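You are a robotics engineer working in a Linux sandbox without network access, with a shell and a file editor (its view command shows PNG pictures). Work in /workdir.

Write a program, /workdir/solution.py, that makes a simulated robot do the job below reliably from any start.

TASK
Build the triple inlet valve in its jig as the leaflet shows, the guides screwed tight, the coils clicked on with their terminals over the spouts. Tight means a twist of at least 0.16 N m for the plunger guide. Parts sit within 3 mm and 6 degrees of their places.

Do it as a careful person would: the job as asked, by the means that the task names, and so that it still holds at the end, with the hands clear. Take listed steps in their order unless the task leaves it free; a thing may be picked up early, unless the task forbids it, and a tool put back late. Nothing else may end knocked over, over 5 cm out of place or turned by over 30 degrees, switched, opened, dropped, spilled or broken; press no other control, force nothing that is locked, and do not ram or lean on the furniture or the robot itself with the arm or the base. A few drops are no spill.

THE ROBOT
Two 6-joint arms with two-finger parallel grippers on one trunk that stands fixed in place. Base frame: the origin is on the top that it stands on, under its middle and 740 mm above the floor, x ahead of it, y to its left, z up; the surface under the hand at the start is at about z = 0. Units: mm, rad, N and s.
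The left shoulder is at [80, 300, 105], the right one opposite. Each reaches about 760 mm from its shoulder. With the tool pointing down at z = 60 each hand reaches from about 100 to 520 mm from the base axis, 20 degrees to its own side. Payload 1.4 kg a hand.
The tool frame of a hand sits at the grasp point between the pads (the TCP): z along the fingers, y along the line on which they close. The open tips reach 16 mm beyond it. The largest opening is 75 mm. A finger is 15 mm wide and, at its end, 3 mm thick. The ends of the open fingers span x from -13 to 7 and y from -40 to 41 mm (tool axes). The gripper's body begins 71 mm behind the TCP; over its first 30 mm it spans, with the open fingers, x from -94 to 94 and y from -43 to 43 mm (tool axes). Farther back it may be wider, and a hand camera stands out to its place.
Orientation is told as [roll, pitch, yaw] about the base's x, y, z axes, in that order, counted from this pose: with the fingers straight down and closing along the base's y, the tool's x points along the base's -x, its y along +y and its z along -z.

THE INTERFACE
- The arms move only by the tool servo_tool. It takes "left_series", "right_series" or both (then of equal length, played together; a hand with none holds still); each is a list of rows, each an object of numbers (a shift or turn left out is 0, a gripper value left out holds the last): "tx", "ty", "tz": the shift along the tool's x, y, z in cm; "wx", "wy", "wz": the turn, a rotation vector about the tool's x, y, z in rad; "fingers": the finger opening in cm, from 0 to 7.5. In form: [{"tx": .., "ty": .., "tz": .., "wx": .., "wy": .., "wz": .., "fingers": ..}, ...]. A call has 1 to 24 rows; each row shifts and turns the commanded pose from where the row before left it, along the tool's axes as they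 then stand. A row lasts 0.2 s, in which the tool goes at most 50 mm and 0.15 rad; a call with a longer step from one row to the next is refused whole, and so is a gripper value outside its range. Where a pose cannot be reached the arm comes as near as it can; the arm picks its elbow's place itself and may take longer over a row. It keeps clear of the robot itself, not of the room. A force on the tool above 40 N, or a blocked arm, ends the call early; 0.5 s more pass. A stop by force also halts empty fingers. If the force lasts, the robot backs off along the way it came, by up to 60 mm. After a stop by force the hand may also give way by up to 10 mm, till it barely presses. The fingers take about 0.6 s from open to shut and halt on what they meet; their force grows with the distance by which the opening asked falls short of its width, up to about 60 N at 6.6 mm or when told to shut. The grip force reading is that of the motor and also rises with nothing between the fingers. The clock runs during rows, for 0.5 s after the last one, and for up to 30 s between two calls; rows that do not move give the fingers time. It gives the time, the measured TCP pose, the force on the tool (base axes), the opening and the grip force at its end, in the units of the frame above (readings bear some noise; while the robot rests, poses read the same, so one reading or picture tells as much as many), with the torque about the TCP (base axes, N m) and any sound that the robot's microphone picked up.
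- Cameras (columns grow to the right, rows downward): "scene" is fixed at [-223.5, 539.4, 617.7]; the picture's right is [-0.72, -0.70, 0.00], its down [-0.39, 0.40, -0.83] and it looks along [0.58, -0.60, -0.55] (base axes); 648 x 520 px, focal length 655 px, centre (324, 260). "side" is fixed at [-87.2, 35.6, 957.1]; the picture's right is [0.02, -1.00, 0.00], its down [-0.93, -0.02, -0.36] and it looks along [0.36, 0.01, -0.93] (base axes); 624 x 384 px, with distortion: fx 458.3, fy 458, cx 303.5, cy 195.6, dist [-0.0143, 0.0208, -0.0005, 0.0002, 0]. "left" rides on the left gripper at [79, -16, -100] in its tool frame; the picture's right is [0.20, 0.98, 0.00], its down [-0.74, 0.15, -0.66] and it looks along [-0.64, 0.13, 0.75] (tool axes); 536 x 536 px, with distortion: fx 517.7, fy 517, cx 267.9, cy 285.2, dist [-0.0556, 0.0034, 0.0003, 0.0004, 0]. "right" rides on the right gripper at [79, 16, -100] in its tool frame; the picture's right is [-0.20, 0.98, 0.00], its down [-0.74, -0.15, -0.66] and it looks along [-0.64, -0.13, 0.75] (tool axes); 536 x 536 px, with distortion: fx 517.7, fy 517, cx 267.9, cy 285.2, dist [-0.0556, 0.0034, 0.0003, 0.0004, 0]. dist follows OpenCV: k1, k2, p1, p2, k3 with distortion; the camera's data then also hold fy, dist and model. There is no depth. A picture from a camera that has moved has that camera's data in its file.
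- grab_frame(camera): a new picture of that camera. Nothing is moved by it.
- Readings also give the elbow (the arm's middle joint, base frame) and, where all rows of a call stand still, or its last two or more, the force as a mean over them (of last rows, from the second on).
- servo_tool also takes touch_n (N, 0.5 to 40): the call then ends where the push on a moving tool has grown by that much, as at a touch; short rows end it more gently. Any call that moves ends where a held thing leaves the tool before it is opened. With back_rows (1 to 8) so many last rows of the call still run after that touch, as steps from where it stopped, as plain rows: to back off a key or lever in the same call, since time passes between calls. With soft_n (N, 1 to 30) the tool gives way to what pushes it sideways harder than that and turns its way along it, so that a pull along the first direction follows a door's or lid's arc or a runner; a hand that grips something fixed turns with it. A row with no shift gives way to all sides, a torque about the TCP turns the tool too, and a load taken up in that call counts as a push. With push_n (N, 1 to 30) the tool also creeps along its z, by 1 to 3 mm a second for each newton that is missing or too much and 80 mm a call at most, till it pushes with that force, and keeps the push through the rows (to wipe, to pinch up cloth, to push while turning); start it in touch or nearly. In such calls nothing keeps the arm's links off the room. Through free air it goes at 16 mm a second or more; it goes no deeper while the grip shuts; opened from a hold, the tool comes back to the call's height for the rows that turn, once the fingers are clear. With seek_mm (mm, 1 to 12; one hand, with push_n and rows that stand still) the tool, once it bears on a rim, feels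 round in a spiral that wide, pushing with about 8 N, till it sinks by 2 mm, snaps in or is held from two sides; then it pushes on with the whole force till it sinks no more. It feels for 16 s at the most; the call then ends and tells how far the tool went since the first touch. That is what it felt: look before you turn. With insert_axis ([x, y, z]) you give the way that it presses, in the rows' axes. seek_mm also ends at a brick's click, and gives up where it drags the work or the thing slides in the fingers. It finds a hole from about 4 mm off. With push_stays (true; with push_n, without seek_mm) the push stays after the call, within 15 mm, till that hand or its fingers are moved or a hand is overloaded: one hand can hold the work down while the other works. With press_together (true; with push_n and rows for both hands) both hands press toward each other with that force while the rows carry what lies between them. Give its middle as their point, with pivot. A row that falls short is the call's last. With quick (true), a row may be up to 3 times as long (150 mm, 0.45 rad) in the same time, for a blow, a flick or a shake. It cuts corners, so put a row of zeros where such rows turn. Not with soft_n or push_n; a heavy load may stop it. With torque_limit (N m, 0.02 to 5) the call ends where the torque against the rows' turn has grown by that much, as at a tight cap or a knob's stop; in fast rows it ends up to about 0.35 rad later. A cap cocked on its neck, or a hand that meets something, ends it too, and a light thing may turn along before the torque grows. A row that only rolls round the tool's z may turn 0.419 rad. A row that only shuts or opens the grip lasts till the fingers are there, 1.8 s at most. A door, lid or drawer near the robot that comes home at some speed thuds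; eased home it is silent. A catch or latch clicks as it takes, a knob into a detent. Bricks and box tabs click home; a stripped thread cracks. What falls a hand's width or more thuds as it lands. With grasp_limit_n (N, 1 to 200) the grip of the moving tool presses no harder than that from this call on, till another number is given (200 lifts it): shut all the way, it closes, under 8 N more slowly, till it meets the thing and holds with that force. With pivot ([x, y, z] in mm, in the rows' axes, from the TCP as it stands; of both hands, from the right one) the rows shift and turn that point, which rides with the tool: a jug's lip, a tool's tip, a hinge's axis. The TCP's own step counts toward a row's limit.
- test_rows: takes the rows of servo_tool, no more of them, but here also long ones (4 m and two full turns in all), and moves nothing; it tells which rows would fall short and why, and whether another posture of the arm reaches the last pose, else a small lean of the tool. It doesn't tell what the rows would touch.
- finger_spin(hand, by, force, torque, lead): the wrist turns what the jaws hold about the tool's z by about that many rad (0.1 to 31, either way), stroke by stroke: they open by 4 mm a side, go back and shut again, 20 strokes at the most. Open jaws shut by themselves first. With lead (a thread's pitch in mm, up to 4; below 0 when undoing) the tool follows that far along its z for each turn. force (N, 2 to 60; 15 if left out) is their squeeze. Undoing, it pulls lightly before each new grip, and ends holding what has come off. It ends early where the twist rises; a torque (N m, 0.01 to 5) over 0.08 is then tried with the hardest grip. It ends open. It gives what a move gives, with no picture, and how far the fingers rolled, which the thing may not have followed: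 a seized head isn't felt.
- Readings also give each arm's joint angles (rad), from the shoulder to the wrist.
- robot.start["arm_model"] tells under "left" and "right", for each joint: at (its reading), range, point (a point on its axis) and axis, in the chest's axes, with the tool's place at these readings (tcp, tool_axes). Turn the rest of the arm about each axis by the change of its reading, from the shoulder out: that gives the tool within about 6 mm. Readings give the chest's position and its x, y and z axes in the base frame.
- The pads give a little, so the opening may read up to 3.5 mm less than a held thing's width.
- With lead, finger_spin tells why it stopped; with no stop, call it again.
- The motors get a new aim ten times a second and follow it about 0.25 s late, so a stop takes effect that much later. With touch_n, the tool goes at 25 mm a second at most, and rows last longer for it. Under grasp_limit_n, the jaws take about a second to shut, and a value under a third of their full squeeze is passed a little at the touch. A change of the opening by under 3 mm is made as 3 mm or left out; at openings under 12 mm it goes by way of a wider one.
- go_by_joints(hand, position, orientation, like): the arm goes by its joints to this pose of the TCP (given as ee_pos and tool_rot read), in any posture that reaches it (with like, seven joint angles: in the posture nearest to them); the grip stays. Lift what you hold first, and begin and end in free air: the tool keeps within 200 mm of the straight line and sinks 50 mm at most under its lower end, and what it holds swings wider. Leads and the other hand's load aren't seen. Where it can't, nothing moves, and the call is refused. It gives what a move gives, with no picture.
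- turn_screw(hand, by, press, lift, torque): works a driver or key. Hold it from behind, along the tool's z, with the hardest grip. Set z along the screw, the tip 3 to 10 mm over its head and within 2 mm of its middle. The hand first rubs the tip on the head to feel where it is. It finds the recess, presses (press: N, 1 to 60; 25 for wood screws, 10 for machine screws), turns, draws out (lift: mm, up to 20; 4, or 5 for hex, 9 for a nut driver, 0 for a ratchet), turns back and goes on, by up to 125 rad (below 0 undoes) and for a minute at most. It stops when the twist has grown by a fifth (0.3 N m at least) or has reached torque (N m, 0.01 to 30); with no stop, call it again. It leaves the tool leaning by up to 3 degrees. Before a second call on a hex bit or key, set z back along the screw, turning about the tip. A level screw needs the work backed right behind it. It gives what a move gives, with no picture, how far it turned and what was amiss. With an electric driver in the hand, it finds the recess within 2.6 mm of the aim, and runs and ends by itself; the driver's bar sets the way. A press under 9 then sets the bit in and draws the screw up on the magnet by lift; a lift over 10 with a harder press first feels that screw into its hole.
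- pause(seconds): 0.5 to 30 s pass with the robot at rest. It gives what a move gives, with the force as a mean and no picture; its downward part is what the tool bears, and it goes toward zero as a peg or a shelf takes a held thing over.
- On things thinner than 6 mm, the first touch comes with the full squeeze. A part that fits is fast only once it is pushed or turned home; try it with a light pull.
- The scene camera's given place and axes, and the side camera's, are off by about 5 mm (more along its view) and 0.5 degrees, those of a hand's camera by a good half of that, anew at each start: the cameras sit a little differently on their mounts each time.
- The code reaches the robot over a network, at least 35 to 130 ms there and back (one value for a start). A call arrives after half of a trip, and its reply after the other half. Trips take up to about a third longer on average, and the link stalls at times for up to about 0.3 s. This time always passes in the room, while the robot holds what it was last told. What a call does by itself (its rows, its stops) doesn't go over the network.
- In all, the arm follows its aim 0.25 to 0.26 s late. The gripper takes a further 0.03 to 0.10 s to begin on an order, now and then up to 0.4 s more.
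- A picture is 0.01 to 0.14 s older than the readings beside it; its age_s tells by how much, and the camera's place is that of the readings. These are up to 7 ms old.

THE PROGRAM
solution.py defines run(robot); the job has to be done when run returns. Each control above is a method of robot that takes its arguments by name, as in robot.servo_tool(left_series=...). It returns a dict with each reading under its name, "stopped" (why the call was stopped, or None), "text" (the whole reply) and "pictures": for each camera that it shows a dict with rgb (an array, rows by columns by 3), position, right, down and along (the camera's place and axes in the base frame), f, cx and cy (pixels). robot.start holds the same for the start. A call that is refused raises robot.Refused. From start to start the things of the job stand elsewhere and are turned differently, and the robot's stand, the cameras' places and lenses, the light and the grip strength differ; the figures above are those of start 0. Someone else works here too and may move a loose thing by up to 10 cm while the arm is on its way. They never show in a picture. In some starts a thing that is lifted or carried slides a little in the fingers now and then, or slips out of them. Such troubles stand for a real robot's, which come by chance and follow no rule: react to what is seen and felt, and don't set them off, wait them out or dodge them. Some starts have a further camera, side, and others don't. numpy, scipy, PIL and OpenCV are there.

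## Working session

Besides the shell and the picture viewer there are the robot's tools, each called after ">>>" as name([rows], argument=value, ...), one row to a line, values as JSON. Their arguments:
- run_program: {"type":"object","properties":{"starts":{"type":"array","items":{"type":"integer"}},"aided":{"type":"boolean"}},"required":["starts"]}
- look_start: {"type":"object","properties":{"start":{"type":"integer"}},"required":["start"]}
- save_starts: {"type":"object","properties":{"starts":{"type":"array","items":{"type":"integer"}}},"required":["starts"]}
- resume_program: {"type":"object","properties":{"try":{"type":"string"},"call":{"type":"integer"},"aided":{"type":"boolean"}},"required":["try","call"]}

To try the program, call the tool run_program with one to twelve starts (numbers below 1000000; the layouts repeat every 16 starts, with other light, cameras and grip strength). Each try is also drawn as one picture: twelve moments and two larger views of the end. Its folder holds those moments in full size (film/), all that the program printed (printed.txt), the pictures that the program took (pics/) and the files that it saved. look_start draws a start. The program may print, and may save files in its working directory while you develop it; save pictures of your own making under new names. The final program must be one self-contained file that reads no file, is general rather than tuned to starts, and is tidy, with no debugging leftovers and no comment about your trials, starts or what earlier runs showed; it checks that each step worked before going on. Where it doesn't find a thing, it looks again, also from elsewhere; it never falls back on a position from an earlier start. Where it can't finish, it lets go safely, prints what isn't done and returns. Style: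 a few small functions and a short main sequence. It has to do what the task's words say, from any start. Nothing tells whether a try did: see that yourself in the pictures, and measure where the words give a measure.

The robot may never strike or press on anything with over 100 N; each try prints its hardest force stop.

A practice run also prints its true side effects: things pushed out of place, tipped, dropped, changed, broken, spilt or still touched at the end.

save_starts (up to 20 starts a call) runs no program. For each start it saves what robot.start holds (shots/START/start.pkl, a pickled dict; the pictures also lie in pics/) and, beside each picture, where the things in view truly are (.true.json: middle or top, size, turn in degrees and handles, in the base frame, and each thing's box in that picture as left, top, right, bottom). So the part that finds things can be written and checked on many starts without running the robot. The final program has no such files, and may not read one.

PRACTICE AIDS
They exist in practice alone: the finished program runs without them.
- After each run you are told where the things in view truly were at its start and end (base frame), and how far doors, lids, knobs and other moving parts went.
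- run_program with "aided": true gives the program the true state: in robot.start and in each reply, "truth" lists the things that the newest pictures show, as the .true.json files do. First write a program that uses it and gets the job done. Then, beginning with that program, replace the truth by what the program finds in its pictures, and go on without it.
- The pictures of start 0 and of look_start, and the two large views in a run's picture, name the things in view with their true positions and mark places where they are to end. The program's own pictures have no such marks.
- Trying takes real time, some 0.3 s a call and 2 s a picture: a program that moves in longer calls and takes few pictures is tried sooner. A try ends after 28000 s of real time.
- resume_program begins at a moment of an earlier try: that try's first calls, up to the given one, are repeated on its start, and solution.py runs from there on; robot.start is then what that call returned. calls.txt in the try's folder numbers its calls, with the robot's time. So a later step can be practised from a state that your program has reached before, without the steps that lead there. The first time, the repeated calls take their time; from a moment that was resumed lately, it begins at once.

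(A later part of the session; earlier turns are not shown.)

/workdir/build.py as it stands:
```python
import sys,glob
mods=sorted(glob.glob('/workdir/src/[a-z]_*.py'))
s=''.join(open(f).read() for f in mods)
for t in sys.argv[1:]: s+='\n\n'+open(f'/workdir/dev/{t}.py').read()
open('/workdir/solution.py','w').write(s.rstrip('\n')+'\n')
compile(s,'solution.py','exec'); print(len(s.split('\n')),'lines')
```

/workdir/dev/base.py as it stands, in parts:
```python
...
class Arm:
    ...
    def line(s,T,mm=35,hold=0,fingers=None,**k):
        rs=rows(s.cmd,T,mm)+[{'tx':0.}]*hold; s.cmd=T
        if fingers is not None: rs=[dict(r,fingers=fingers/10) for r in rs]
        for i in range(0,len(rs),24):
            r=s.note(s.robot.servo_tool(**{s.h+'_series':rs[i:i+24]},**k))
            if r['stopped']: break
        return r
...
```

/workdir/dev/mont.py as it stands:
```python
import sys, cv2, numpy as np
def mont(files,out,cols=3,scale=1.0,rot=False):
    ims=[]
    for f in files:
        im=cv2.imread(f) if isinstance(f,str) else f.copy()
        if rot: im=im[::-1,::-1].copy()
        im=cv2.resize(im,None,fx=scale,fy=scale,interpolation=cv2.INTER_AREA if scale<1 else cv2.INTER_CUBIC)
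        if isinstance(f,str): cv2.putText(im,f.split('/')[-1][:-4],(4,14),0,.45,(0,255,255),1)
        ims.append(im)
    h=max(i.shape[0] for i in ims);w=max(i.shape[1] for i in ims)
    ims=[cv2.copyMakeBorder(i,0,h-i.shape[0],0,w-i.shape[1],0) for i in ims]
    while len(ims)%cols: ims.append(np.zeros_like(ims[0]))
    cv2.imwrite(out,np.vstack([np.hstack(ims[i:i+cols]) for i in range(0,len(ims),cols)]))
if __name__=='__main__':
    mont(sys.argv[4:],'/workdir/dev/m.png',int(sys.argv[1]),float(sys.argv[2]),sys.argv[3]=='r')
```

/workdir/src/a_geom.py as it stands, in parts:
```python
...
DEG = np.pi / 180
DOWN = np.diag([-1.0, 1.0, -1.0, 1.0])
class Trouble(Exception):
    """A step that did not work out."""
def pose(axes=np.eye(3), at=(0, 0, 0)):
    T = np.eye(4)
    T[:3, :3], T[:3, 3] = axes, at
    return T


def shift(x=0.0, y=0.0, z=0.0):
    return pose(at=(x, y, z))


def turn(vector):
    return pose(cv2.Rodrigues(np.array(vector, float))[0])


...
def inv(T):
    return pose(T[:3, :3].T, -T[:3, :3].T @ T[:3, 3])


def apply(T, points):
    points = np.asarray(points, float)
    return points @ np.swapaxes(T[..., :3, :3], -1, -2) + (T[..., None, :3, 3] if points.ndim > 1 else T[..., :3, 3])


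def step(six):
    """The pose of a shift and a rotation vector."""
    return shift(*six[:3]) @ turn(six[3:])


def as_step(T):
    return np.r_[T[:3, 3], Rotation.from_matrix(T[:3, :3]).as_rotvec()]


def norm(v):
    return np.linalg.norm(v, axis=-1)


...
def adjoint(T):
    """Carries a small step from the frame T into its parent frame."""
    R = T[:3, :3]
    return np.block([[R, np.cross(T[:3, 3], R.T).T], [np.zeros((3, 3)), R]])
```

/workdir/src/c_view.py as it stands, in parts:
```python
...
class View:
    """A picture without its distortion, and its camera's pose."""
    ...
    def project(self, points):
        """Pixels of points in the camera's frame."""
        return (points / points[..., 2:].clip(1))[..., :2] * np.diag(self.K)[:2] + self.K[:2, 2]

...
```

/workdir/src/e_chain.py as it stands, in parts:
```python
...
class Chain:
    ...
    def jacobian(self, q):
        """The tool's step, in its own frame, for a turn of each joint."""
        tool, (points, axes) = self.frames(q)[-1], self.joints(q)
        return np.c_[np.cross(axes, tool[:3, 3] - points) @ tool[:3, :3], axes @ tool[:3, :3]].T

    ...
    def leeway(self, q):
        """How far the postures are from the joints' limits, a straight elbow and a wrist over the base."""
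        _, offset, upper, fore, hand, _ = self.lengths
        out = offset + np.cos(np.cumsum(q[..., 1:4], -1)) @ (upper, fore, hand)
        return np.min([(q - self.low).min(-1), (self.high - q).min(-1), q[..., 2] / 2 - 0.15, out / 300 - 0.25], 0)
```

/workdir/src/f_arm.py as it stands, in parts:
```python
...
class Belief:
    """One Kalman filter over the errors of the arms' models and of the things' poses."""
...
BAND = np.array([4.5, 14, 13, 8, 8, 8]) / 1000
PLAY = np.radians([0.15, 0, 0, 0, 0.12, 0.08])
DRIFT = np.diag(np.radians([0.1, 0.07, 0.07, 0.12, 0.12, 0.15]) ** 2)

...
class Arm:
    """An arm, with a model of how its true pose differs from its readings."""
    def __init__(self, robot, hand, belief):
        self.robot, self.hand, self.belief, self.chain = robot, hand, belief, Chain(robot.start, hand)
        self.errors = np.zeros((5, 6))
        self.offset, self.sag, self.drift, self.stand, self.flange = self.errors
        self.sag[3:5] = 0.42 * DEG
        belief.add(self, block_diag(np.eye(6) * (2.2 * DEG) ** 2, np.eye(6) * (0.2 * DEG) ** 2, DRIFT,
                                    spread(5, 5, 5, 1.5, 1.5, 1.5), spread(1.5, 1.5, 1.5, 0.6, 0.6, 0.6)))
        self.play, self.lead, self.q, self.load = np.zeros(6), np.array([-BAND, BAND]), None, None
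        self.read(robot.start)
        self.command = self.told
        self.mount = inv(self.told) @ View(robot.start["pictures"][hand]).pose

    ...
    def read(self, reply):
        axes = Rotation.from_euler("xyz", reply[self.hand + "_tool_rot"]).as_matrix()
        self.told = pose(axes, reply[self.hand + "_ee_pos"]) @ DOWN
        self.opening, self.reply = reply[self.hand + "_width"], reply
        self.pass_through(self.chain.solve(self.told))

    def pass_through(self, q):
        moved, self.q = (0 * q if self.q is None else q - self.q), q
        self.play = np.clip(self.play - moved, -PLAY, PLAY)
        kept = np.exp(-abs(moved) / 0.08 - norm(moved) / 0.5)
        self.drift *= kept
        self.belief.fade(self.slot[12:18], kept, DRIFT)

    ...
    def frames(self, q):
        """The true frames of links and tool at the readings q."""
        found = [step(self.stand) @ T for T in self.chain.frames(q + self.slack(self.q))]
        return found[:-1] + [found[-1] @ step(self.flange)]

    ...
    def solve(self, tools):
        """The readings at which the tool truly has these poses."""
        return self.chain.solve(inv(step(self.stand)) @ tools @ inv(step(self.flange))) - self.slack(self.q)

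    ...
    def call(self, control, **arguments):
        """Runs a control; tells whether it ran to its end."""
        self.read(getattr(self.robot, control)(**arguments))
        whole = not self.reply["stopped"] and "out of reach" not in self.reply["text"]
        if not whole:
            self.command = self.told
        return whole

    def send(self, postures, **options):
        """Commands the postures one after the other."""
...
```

>>> run_program(starts=[0,5], aided=true)

```text
start 0: the program ran to its end; ended at 131 s after 140 calls; force stops 0; side effects: none; picture: runs/006_start0/film.png
truly, at the start (base frame, mm): valve body middle [411.0, 148.0, 17.0], turned 88.0 degrees; diaphragm middle [306.0, 261.0, 10.0], turned 57.0 degrees; plunger middle [225.0, -215.0, 20.0], turned -90.0 degrees; diaphragm middle [341.0, 316.0, 10.0], turned 179.0 degrees; plunger middle [265.0, -215.0, 20.0], turned -90.0 degrees; diaphragm middle [85.0, -32.0, 10.0], turned 27.0 degrees; plunger middle [305.0, -215.0, 20.0], turned -90.0 degrees; plunger guide middle [2.0, -111.0, 14.0], turned 14.0 degrees; coil middle [375.0, -294.0, 12.0], turned 89.0 degrees; plunger guide middle [343.0, 16.0, 14.0], turned -43.0 degrees; coil middle [105.0, -134.0, 12.0], turned -143.0 degrees; plunger guide middle [148.0, -72.0, 14.0], turned -95.0 degrees; coil middle [253.0, -328.0, 12.0], turned 144.0 degrees; leaflet middle [601.0, -79.0, 133.0], turned -91.0 degrees
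truly, at the end (base frame, mm): valve body middle [411.0, 148.0, 17.0], turned 88.0 degrees; diaphragm middle [306.0, 261.0, 10.0], turned 57.0 degrees; plunger middle [225.0, -215.0, 20.0], turned -90.0 degrees; diaphragm middle [341.0, 316.0, 10.0], turned 179.0 degrees; plunger middle [265.0, -215.0, 20.0], turned -90.0 degrees; diaphragm middle [85.0, -32.0, 10.0], turned 27.0 degrees; plunger middle [305.0, -215.0, 20.0], turned -90.0 degrees; plunger guide middle [2.0, -111.0, 14.0], turned 14.0 degrees; coil middle [375.0, -294.0, 12.0], turned 89.0 degrees; plunger guide middle [343.0, 16.0, 14.0], turned -43.0 degrees; coil middle [105.0, -134.0, 12.0], turned -143.0 degrees; plunger guide middle [148.0, -72.0, 14.0], turned -95.0 degrees; coil middle [253.0, -328.0, 12.0], turned 144.0 degrees; leaflet middle [601.0, -79.0, 133.0], turned -91.0 degrees

start 5: the program ran to its end; ended at 132 s after 140 calls; force stops 0; side effects: none; picture: runs/006_start5/film.png
truly, at the start (base frame, mm): valve body middle [423.0, 234.0, 17.0], turned -145.0 degrees; diaphragm middle [140.0, 196.0, 10.0], turned 114.0 degrees; plunger middle [275.0, -115.0, 20.0], turned -90.0 degrees; diaphragm middle [266.0, 225.0, 10.0], turned 45.0 degrees; plunger middle [315.0, -115.0, 20.0], turned -90.0 degrees; diaphragm middle [368.0, 396.0, 10.0], turned -127.0 degrees; plunger middle [355.0, -115.0, 20.0], turned -90.0 degrees; plunger guide middle [345.0, -216.0, 14.0], turned -11.0 degrees; coil middle [130.0, 65.0, 12.0], turned -154.0 degrees; plunger guide middle [191.0, 41.0, 14.0], turned 87.0 degrees; coil middle [410.0, 30.0, 12.0], turned -83.0 degrees; plunger guide middle [460.0, -105.0, 14.0], turned -85.0 degrees; coil middle [132.0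, -88.0, 12.0], turned 79.0 degrees; leaflet middle [632.0, 80.0, 133.0], turned -92.0 degrees
truly, at the end (base frame, mm): valve body middle [423.0, 234.0, 17.0], turned -145.0 degrees; diaphragm middle [140.0, 196.0, 10.0], turned 114.0 degrees; plunger middle [275.0, -115.0, 20.0], turned -90.0 degrees; diaphragm middle [266.0, 225.0, 10.0], turned 45.0 degrees; plunger middle [315.0, -115.0, 20.0], turned -90.0 degrees; diaphragm middle [368.0, 396.0, 10.0], turned -127.0 degrees; plunger middle [355.0, -115.0, 20.0], turned -90.0 degrees; plunger guide middle [345.0, -216.0, 14.0], turned -11.0 degrees; coil middle [130.0, 65.0, 12.0], turned -154.0 degrees; plunger guide middle [191.0, 41.0, 14.0], turned 87.0 degrees; coil middle [410.0, 30.0, 12.0], turned -83.0 degrees; plunger guide middle [460.0, -105.0, 14.0], turned -85.0 degrees; coil middle [132.0, -88.0, 12.0], turned 79.0 degrees; leaflet middle [632.0, 80.0, 133.0], turned -92.0 degrees
```

```bash
cd /workdir; cat > dev/t2.py <<'EOF'
import pickle,numpy as np
np.set_printoptions(suppress=True,precision=1,linewidth=170,floatmode='fixed')
for st in (0,5):
    L=pickle.load(open(f'runs/006_start{st}/log.pkl','rb'))
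    q0=L[0][1]
    if st==0:
      for e in L[:49]: print((e[1]-q0)*1e3,(e[2]-q0)*1e3)
    for style in (1,2,4):
        E=[];D=[];Hd=[]
        for p,e in zip(L,L[1:]):
            if e[0][0]=='r' and e[0][1]==style:
                d=e[0][2]-p[2]; E.append((e[2]-e[0][2])*np.sign(d)*1e3); D.append(d*1e3)
            if e[0]=='hold' and p[0][1]==style: Hd.append((e[2]-p[2])*1e3)
        E=np.array(E);D=np.array(D)
        print(st,style,'up',np.array([E[D[:,j]>0,j].mean() for j in range(6)]),np.array([E[D[:,j]>0,j].std() for j in range(6)]),'down',np.array([E[D[:,j]<0,j].mean() for j in range(6)]),np.array([E[D[:,j]<0,j].std() for j in range(6)]),'hold',np.abs(Hd).mean(0))
EOF
python3 dev/t2.py
```

```text
[0.0 0.0 0.0 0.0 0.0 0.0] [-2.3  8.2  1.8  0.2  6.3  7.7]
[0.0 0.0 0.0 0.0 0.0 0.0] [-2.3  8.2  1.8  0.2  6.3  7.7]
[0.6 1.7 1.6 1.0 1.0 1.0] [-2.1  7.9  2.2  0.1  6.3  7.9]
[1.1 3.5 3.2 2.0 2.0 2.0] [-1.9  9.0  2.5  1.9  6.8  8.1]
[1.7 5.2 4.9 3.0 3.0 3.0] [-2.0  7.7  3.9 -0.2  7.2  8.0]
[2.2 7.0 6.5 4.0 4.0 4.0] [-2.2  8.1  5.7  1.6  6.4  5.8]
[2.8 8.8 8.1 5.0 5.0 5.0] [-1.6  8.4  6.1  0.9  6.4  6.4]
[ 3.4 10.5  9.7  6.0  6.0  6.0] [-1.3  8.8  5.8  2.6  6.1  6.7]
[ 3.9 12.3 11.4  7.0  7.0  7.0] [0.3 9.0 7.5 6.8 6.0 6.4]
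[ 4.5 14.0 13.0  8.0  8.0  8.0] [1.9 8.6 7.5 6.1 5.2 6.9]
[ 5.1 15.7 14.6  9.0  9.0  9.0] [2.1 9.3 9.6 6.5 5.7 7.2]
[ 5.6 17.5 16.3 10.0 10.0 10.0] [ 3.0  8.6 15.7  5.0  5.1  8.1]
[ 6.2 19.2 17.9 11.0 11.0 11.0] [ 2.6 10.3 14.8  8.1 10.4  7.7]
[ 6.8 21.0 19.5 12.0 12.0 12.0] [ 4.6 11.7 14.6  8.6  8.2  9.7]
[ 7.3 22.8 21.1 13.0 13.0 13.0] [ 3.7 11.2 18.2  7.9  9.8  7.8]
[ 7.9 24.5 22.8 14.0 14.0 14.0] [ 4.5 13.2 18.1  9.1 10.3  9.6]
[ 8.4 26.3 24.4 15.0 15.0 15.0] [ 6.9 16.4 18.9 12.3 11.0  8.0]
[ 9.0 28.0 26.0 16.0 16.0 16.0] [ 6.1 20.4 20.3 16.5 14.5  9.4]
[ 9.6 29.7 27.6 17.0 17.0 17.0] [ 6.7 20.4 22.4 14.5 14.5  9.9]
[10.1 31.5 29.2 18.0 18.0 18.0] [ 7.9 20.2 26.5 13.5 14.0  9.2]
[10.7 33.2 30.9 19.0 19.0 19.0] [ 8.1 22.1 25.6 16.6 15.7 16.4]
[11.2 35.0 32.5 20.0 20.0 20.0] [ 9.2 25.8 26.0 16.9 17.0 15.5]
[11.8 36.8 34.1 21.0 21.0 21.0] [ 9.2 25.9 27.4 16.4 16.8 15.5]
[12.4 38.5 35.7 22.0 22.0 22.0] [ 7.9 31.0 27.6 19.5 18.4 15.3]
[12.9 40.2 37.4 23.0 23.0 23.0] [ 9.7 31.0 31.2 19.0 19.0 16.1]
[13.5 42.0 39.0 24.0 24.0 24.0] [ 9.8 33.4 33.2 19.7 19.1 15.4]
[11.2 35.0 32.5 20.0 20.0 20.0] [ 9.7 34.0 31.6 20.6 18.1 15.3]
[ 9.0 28.0 26.0 16.0 16.0 16.0] [ 8.0 32.8 32.2 17.2 18.7 14.5]
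[ 6.8 21.0 19.5 12.0 12.0 12.0] [ 7.4 33.4 26.8 18.0 13.4 15.9]
[ 4.5 14.0 13.0  8.0  8.0  8.0] [ 8.3 28.2 21.3 12.2 11.0 14.6]
[ 3.9 12.3 11.4  7.0  7.0  7.0] [ 7.2 28.2 14.1 14.4 11.8 14.5]
[ 3.4 10.5  9.7  6.0  6.0  6.0] [ 6.8 24.8 14.2 10.4 10.9 12.9]
[2.8 8.8 8.1 5.0 5.0 5.0] [ 5.7 23.8 15.3  8.4 10.2 11.9]
[2.2 7.0 6.5 4.0 4.0 4.0] [ 5.9 24.3 12.9 10.2 10.2 12.1]
[1.7 5.2 4.9 3.0 3.0 3.0] [ 5.2 17.5 10.5  3.9  8.7 10.2]
[1.1 3.5 3.2 2.0 2.0 2.0] [ 5.2 16.6 11.3  4.0  8.7  8.3]
[0.6 1.7 1.6 1.0 1.0 1.0] [ 4.4 17.5  9.7  4.7  8.7  9.4]
[0.0 0.0 0.0 0.0 0.0 0.0] [ 4.9 15.9  6.3  3.5  7.6  5.0]
[-0.6 -1.7 -1.6 -1.0 -1.0 -1.0] [ 3.8 14.5  4.4  3.9  8.2  4.8]
[-1.1 -3.5 -3.2 -2.0 -2.0 -2.0] [ 2.3 12.7  4.0  4.1  8.5  3.3]
[-1.7 -5.2 -4.9 -3.0 -3.0 -3.0] [-0.8  4.1  1.7 -2.2  8.5  4.2]
[-2.2 -7.0 -6.5 -4.0 -4.0 -4.0] [-0.5  4.7  0.7 -0.8  8.3  4.5]
[-2.8 -8.8 -8.1 -5.0 -5.0 -5.0] [ 0.8  5.2  0.2 -1.4 -0.7  1.8]
[ -3.4 -10.5  -9.7  -6.0  -6.0  -6.0] [ 0.2  5.2 -0.2 -1.0 -0.7  0.2]
[ -3.9 -12.3 -11.4  -7.0  -7.0  -7.0] [-0.6 -2.0 -1.3 -6.0 -0.4  0.4]
[ -4.5 -14.0 -13.0  -8.0  -8.0  -8.0] [-0.8 -2.3 -0.9 -6.0 -0.4  0.2]
[ -5.1 -15.7 -14.6  -9.0  -9.0  -9.0] [-0.6 -2.3 -5.7 -4.5 -1.7 -6.6]
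[ -5.6 -17.5 -16.3 -10.0 -10.0 -10.0] [-0.6 -2.3 -5.3 -4.9 -1.7 -6.6]
[ -6.2 -19.2 -17.9 -11.0 -11.0 -11.0] [-1.3 -5.5 -7.3 -6.8 -1.4 -7.3]
0 1 up [0.5 1.7 8.5 0.8 1.9 2.5] [2.3 3.2 3.2 1.6 2.2 2.8] down [-0.2  0.2  0.0  4.8  1.5  0.7] [1.8 2.7 2.9 2.8 1.7 2.6] hold [0.3 0.9 0.6 1.0 0.6 0.5]
0 2 up [1.8 2.2 7.7 1.9 2.6 3.4] [1.4 2.3 3.3 2.1 2.3 2.8] down [-0.4  0.0  0.8  4.5  2.5  0.9] [1.8 2.6 3.1 2.6 2.7 2.1] hold [0.0 0.1 0.0 0.1 0.0 0.0]
0 4 up [ 1.2  5.5  6.0  4.0 -0.2 -0.0] [1.2 2.1 1.8 2.3 1.6 2.4] down [-0.1  0.3  5.4  0.8  1.5  0.7] [1.5 2.2 2.2 1.9 2.2 2.9] hold [0.6 0.8 0.6 0.8 0.2 0.3]
5 1 up [2.1 0.6 7.0 1.5 2.7 3.3] [1.5 3.3 2.6 2.8 2.1 2.4] down [ 0.4 -0.0 -0.5  5.0  1.9  1.6] [1.6 2.8 3.4 2.5 2.6 2.7] hold [0.5 1.4 2.3 0.7 1.5 0.5]
5 2 up [2.6 1.7 7.3 0.8 3.9 4.5] [1.4 4.0 2.9 2.2 1.4 1.6] down [ 0.1 -0.3  0.8  4.6  1.6  1.5] [1.4 2.1 2.9 2.3 2.1 1.9] hold [0.2 0.3 0.5 0.3 0.2 0.2]
5 4 up [2.7 3.6 8.0 0.1 3.1 4.5] [1.1 2.5 3.5 2.2 1.4 2.3] down [-1.0 -0.6  1.7  5.0  1.4 -0.0] [1.0 1.4 2.6 2.5 2.2 2.4] hold [0.0 0.2 0.3 0.1 0.0 0.0]
```

```bash
cd /workdir; cat > dev/x_steps.py <<'EOF'
import pickle
def run(robot):
    b=Belief(); log=[]
    a=Arm(robot,'right',b)
    q0=a.chain.solve(shift(300,-100,90)@turn(Z*.9)@DOWN)
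    a.send(np.linspace(a.q,q0,12))
    def go(tag,cs):
        a.send(cs); log.append((tag,np.array(cs[-1]),a.q.copy(),a.told,a.chain.frames(cs[-1])[-1],a.reply['right_joint angles']))
    go('s',[q0])
    rng=np.random.default_rng(0)
    B=BAND
    styles={'run1':[-3.5,-3.5,0,0],'run2':[-4,-4,-2,-.7,0,0],'run3':[-3,-3,-2.2,-1.5,-1,-.5,0,0],'dith1':[2,-2,1.8,-1.6,1.4,-1.2,1,-.8,.6,-.4,0],
       'dith2':[1.6,1.6,-1.4,-1.4,1.2,1.2,-1,-1,.8,.8,-.6,-.6,0],'dith3':list(np.linspace(2.4,.5,22)*(-1)**np.arange(22))+[0]}
    for name,ks in styles.items():
        for i in range(14):
            c=q0+rng.uniform(-.003,.003,6)
            go(name,[c+k*B for k in ks])
    pickle.dump(log,open('log.pkl','wb'))
EOF
python3 build.py x_steps
cat > dev/t2.py <<'EOF'
import pickle,numpy as np,glob,sys
np.set_printoptions(suppress=True,precision=2,linewidth=170,floatmode='fixed')
for f in sorted(glob.glob(f'runs/{sys.argv[1]}_*/log.pkl')):
    L=pickle.load(open(f,'rb'))
    for n in dict.fromkeys(e[0] for e in L[1:]):
        E=np.array([(e[2]-e[1])*1e3 for e in L if e[0]==n]); P=np.array([(e[3]-e[4])[:3,3] for e in L if e[0]==n])
        print(n,E.mean(0).round(1),E.std(0),P.std(0))
EOF
```

```text
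601 lines
```

>>> run_program(starts=[5], aided=true)

```text
start 5: the program ran to its end; ended at 255 s after 100 calls; force stops 0; side effects: none; picture: runs/007_start5/film.png
truly, at the start (base frame, mm): valve body middle [423.0, 234.0, 17.0], turned -145.0 degrees; diaphragm middle [140.0, 196.0, 10.0], turned 114.0 degrees; plunger middle [275.0, -115.0, 20.0], turned -90.0 degrees; diaphragm middle [266.0, 225.0, 10.0], turned 45.0 degrees; plunger middle [315.0, -115.0, 20.0], turned -90.0 degrees; diaphragm middle [368.0, 396.0, 10.0], turned -127.0 degrees; plunger middle [355.0, -115.0, 20.0], turned -90.0 degrees; plunger guide middle [345.0, -216.0, 14.0], turned -11.0 degrees; coil middle [130.0, 65.0, 12.0], turned -154.0 degrees; plunger guide middle [191.0, 41.0, 14.0], turned 87.0 degrees; coil middle [410.0, 30.0, 12.0], turned -83.0 degrees; plunger guide middle [460.0, -105.0, 14.0], turned -85.0 degrees; coil middle [132.0, -88.0, 12.0], turned 79.0 degrees; leaflet middle [632.0, 80.0, 133.0], turned -92.0 degrees
truly, at the end (base frame, mm): valve body middle [423.0, 234.0, 17.0], turned -145.0 degrees; diaphragm middle [140.0, 196.0, 10.0], turned 114.0 degrees; plunger middle [275.0, -115.0, 20.0], turned -90.0 degrees; diaphragm middle [266.0, 225.0, 10.0], turned 45.0 degrees; plunger middle [315.0, -115.0, 20.0], turned -90.0 degrees; diaphragm middle [368.0, 396.0, 10.0], turned -127.0 degrees; plunger middle [355.0, -115.0, 20.0], turned -90.0 degrees; plunger guide middle [345.0, -216.0, 14.0], turned -11.0 degrees; coil middle [130.0, 65.0, 12.0], turned -154.0 degrees; plunger guide middle [191.0, 41.0, 14.0], turned 87.0 degrees; coil middle [410.0, 30.0, 12.0], turned -83.0 degrees; plunger guide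 middle [460.0, -105.0, 14.0], turned -85.0 degrees; coil middle [132.0, -88.0, 12.0], turned 79.0 degrees; leaflet middle [632.0, 80.0, 133.0], turned -92.0 degrees
```

```bash
cd /workdir; python3 dev/t2.py 007
```

```text
run1 [ -3.20 -14.60  -7.20  -4.90  -5.40  -5.60] [1.06 3.30 3.44 2.29 1.51 2.27] [0.48 0.53 1.15]
run2 [-2.60 -9.50 -6.90 -3.70 -6.00 -4.40] [1.41 2.28 3.97 2.78 1.83 2.23] [0.82 0.65 0.61]
run3 [-0.70 -8.70 -8.80 -5.10 -4.60 -2.30] [1.20 2.25 2.11 1.99 1.86 2.34] [0.55 0.48 0.66]
dith1 [-0.40  5.40 -4.50  2.10  0.30  0.20] [1.32 2.63 3.34 2.73 1.48 1.72] [0.38 0.50 0.44]
dith2 [ 1.20  9.30 -7.40  0.80 -3.00  1.00] [1.33 1.75 1.80 2.11 1.47 1.37] [0.40 0.53 0.71]
dith3 [ 1.20  9.00 -6.90 -1.60 -3.00  0.40] [1.01 1.78 2.78 2.52 1.15 1.70] [0.48 0.55 0.43]
```

```bash
cd /workdir; python3 - <<'EOF'
s=open('src/f_arm.py').read().rstrip('\n')+'\n'
s=s.replace('''DRIFT = np.diag''','''SCATTER = np.array([1.8, 2.6, 2.6, 2.0, 2.0, 2.2]) / 1000
SUBSETS = np.array(list(itertools.product((0, 1), repeat=6))[1:])
DRIFT = np.diag''')
s=s.replace("np.array([-BAND, BAND]), None","np.outer((-0.8, 0.8), BAND), None")
s+='''
    def led(self, ways):
        """What a command has to run ahead of joints that move these ways, for their friction."""
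        return np.where(ways > 0, self.lead[1], np.where(ways < 0, self.lead[0], self.lead.mean(0)))

    def follow(self, path, pace=32.0, **options):
        """Goes through the postures, by at most `pace` mm a row, easing in and out."""
        corners = np.array([self.q, *path])
        fine = np.vstack([np.linspace(a, b, 20, endpoint=False) for a, b in zip(corners, corners[1:])] + [path[-1]])
        places = self.chain.frames(fine)[-1][:, :3, 3]
        way = np.r_[0, np.cumsum(np.maximum(norm(np.diff(places, axis=0)), 290 * norm(np.diff(fine, axis=0)))) + 1e-9]
        n = int(way[-1] / pace) + 3
        marks = np.cumsum(np.minimum(np.arange(1, n + 1), np.arange(n, 0, -1)).clip(max=3))
        postures = np.transpose([np.interp(marks / marks[-1] * way[-1], way, angles) for angles in fine.T])
        moves = np.diff([self.q, *postures], axis=0)
        commands = postures + self.led(moves * (abs(moves).sum(0) > 0.002))
        for q in postures[:-1] if not options else ():
            self.pass_through(q)
        return self.send([*commands, commands[-1]], **options)

    def glide(self, goal, pace=14.0, **options):
        """Moves the tool straight to a pose."""
        start, move = self.tool, as_step(inv(self.tool) @ goal)
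        path = self.solve(np.array([start @ step(move * share) for share in np.linspace(0.25, 1, 4)]))
        if self.chain.leeway(path).min() < -0.02:
            raise Trouble("a pose is out of reach")
        return self.follow(path, pace, **options)

    def settle(self, goal, across=0.5, along=1.0, point=(0, 0, 16), tries=8):
        """Nudges the fewest joints till a point of the tool is within these distances of its goal."""
        scale = np.array([across, across, along, 1.0 * DEG, 1.0 * DEG, 1.2 * DEG])
        kick = np.full(6, 0.4)
        for _ in range(tries):
            frame = pose(at=apply(self.tool, point))
            weigh = adjoint(inv(frame) @ self.tool) / scale[:, None]
            error, J = weigh @ as_step(inv(self.tool) @ goal), weigh @ self.chain.jacobian(self.q)
            if max(norm(error[:2]), *abs(error[2:])) < 1:
                break
            moves = np.linalg.pinv(J * SUBSETS[:, None]) @ error
            cost = norm(moves @ J.T - error) ** 2 + SUBSETS @ (norm(J.T) * SCATTER) ** 2
            move = moves[cost.argmin()] * SUBSETS[cost.argmin()]
            ways, before = np.sign(move), self.q
            aim = before + move - ways * (PLAY + ways * self.play) * -1 + self.led(ways)
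            if not self.send([aim + ways * kick * BAND, aim, aim]):
                break
            went = (self.q - before) * ways > np.minimum(abs(move) / 2, 0.002)
            kick = np.where(went | (ways == 0), 0.4, kick + 0.5)
            for side, sign in enumerate((-1, 1)):
                lag = (aim - self.q).clip(-2.5 * BAND, 2.5 * BAND)
                self.lead[side] += 0.35 * (lag - self.lead[side]) * (ways == sign)

    def set_fingers(self, opening, squeeze=None):
        limit = {"grasp_limit_n": squeeze} if squeeze else {}
        self.call("servo_tool", **{self.hand + "_series": [{"fingers": opening / 10}, {"tx": 0.0}, {"tx": 0.0}]}, **limit)


'''
s=s.replace("move - ways * (PLAY + ways * self.play) * -1 + ","move + ways * (PLAY + ways * self.play) + ")
open('src/f_arm.py','w').write(s)
EOF
cat > src/g_room.py <<'EOF'
# ---------------------------------------------------------------- room to move in

def beads(a, b, radius, gap=None):
    """Spheres (x, y, z, radius) along a line."""
    centres = np.linspace(a, b, int(norm(np.subtract(a, b)) / (gap or radius)) + 2)
    return np.c_[centres, np.full(len(centres), radius)]


def moved(T, spheres):
    centres = apply(T, spheres[:, :3])
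    return np.concatenate([centres, np.broadcast_to(spheres[:, 3:], centres.shape[:-1] + (1,))], -1)


def hand_spheres(hand, opening):
    found = [beads((-44, 0, -112), (-44, 0, -130), 31), beads((-15, 0, -112), (62, 0, -106), 13),
             beads((80, 0, -103), (80, 0, -103), 17)[:1] + (0, 16 if hand == "right" else -16, 0, 0)]
    found += [beads((x, -30, -84), (x, 30, -84), 14, 25) for x in (-80, -56, -32, -8)]
    for z, back, radius in ((14.3, -6, 1.7), (8, -11.5, 2.2), (0, -18.5, 3), (-11, -28, 4), (-24, -39, 6.5),
                            (-42, -54, 10), (-64, -94, 11)):
        for y in (radius + opening / 2, -radius - opening / 2):
            found.append(beads((back + radius, y, z), (8 - radius, y, z), radius, 2.4 * radius + 2))
    return np.vstack(found)


LINKS = (beads((0, 0, -70), (20, 0, 0), 42), beads((45, 0, 0), (264, 0, 0), 40),
         np.vstack([beads((0, 0, 0), (55, 0, 55), 42), beads((90, 0, 56), (252, 0, 0), 36)]),
         beads((10, 0, 30), (74, 0, 40), 36), beads((0, 0, 0), (20, 0, 0), 33))
EOF
cat > dev/t3.py <<'EOF'
from lib import *
for f in ('f_arm','g_room'): exec(open(f'src/{f}.py').read())
class R: pass
ims=[]
for st in (2,7,4,0):
    r=R(); r.start=pickle.load(open(f'shots/{st}/start.pkl','rb')); b=Belief(); v=View(r.start['pictures']['scene'])
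    im=cv2.resize(np.uint8(255*(v.rgb[:,:,::-1]/255).clip(0,1)**.6),None,fx=1.5,fy=1.5)
    for h in('left','right'):
        a=Arm(r,h,b); F=a.chain.frames(a.q)
        S=np.vstack([moved(T,L) for T,L in zip(F,LINKS)]+[moved(F[-1],hand_spheres(h,75))])
        P=apply(inv(v.pose),S[:,:3]); m=np.zeros(im.shape[:2],np.uint8)
        for p,px,s in zip(P,v.project(P),S): cv2.circle(m,tuple(np.int32(px*1.5)),int(1.5*s[3]*v.K[0,0]/p[2]),1,-1)
        cv2.drawContours(im,cv2.findContours(m,cv2.RETR_LIST,1)[0],-1,(255,0,255),1)
        if st==2: print(len(S),len(hand_spheres(h,75)))
    ims.append(im)
mont(ims,'dev/m.png',2)
EOF
python3 dev/t3.py
```

```text
100 76
100 76
```

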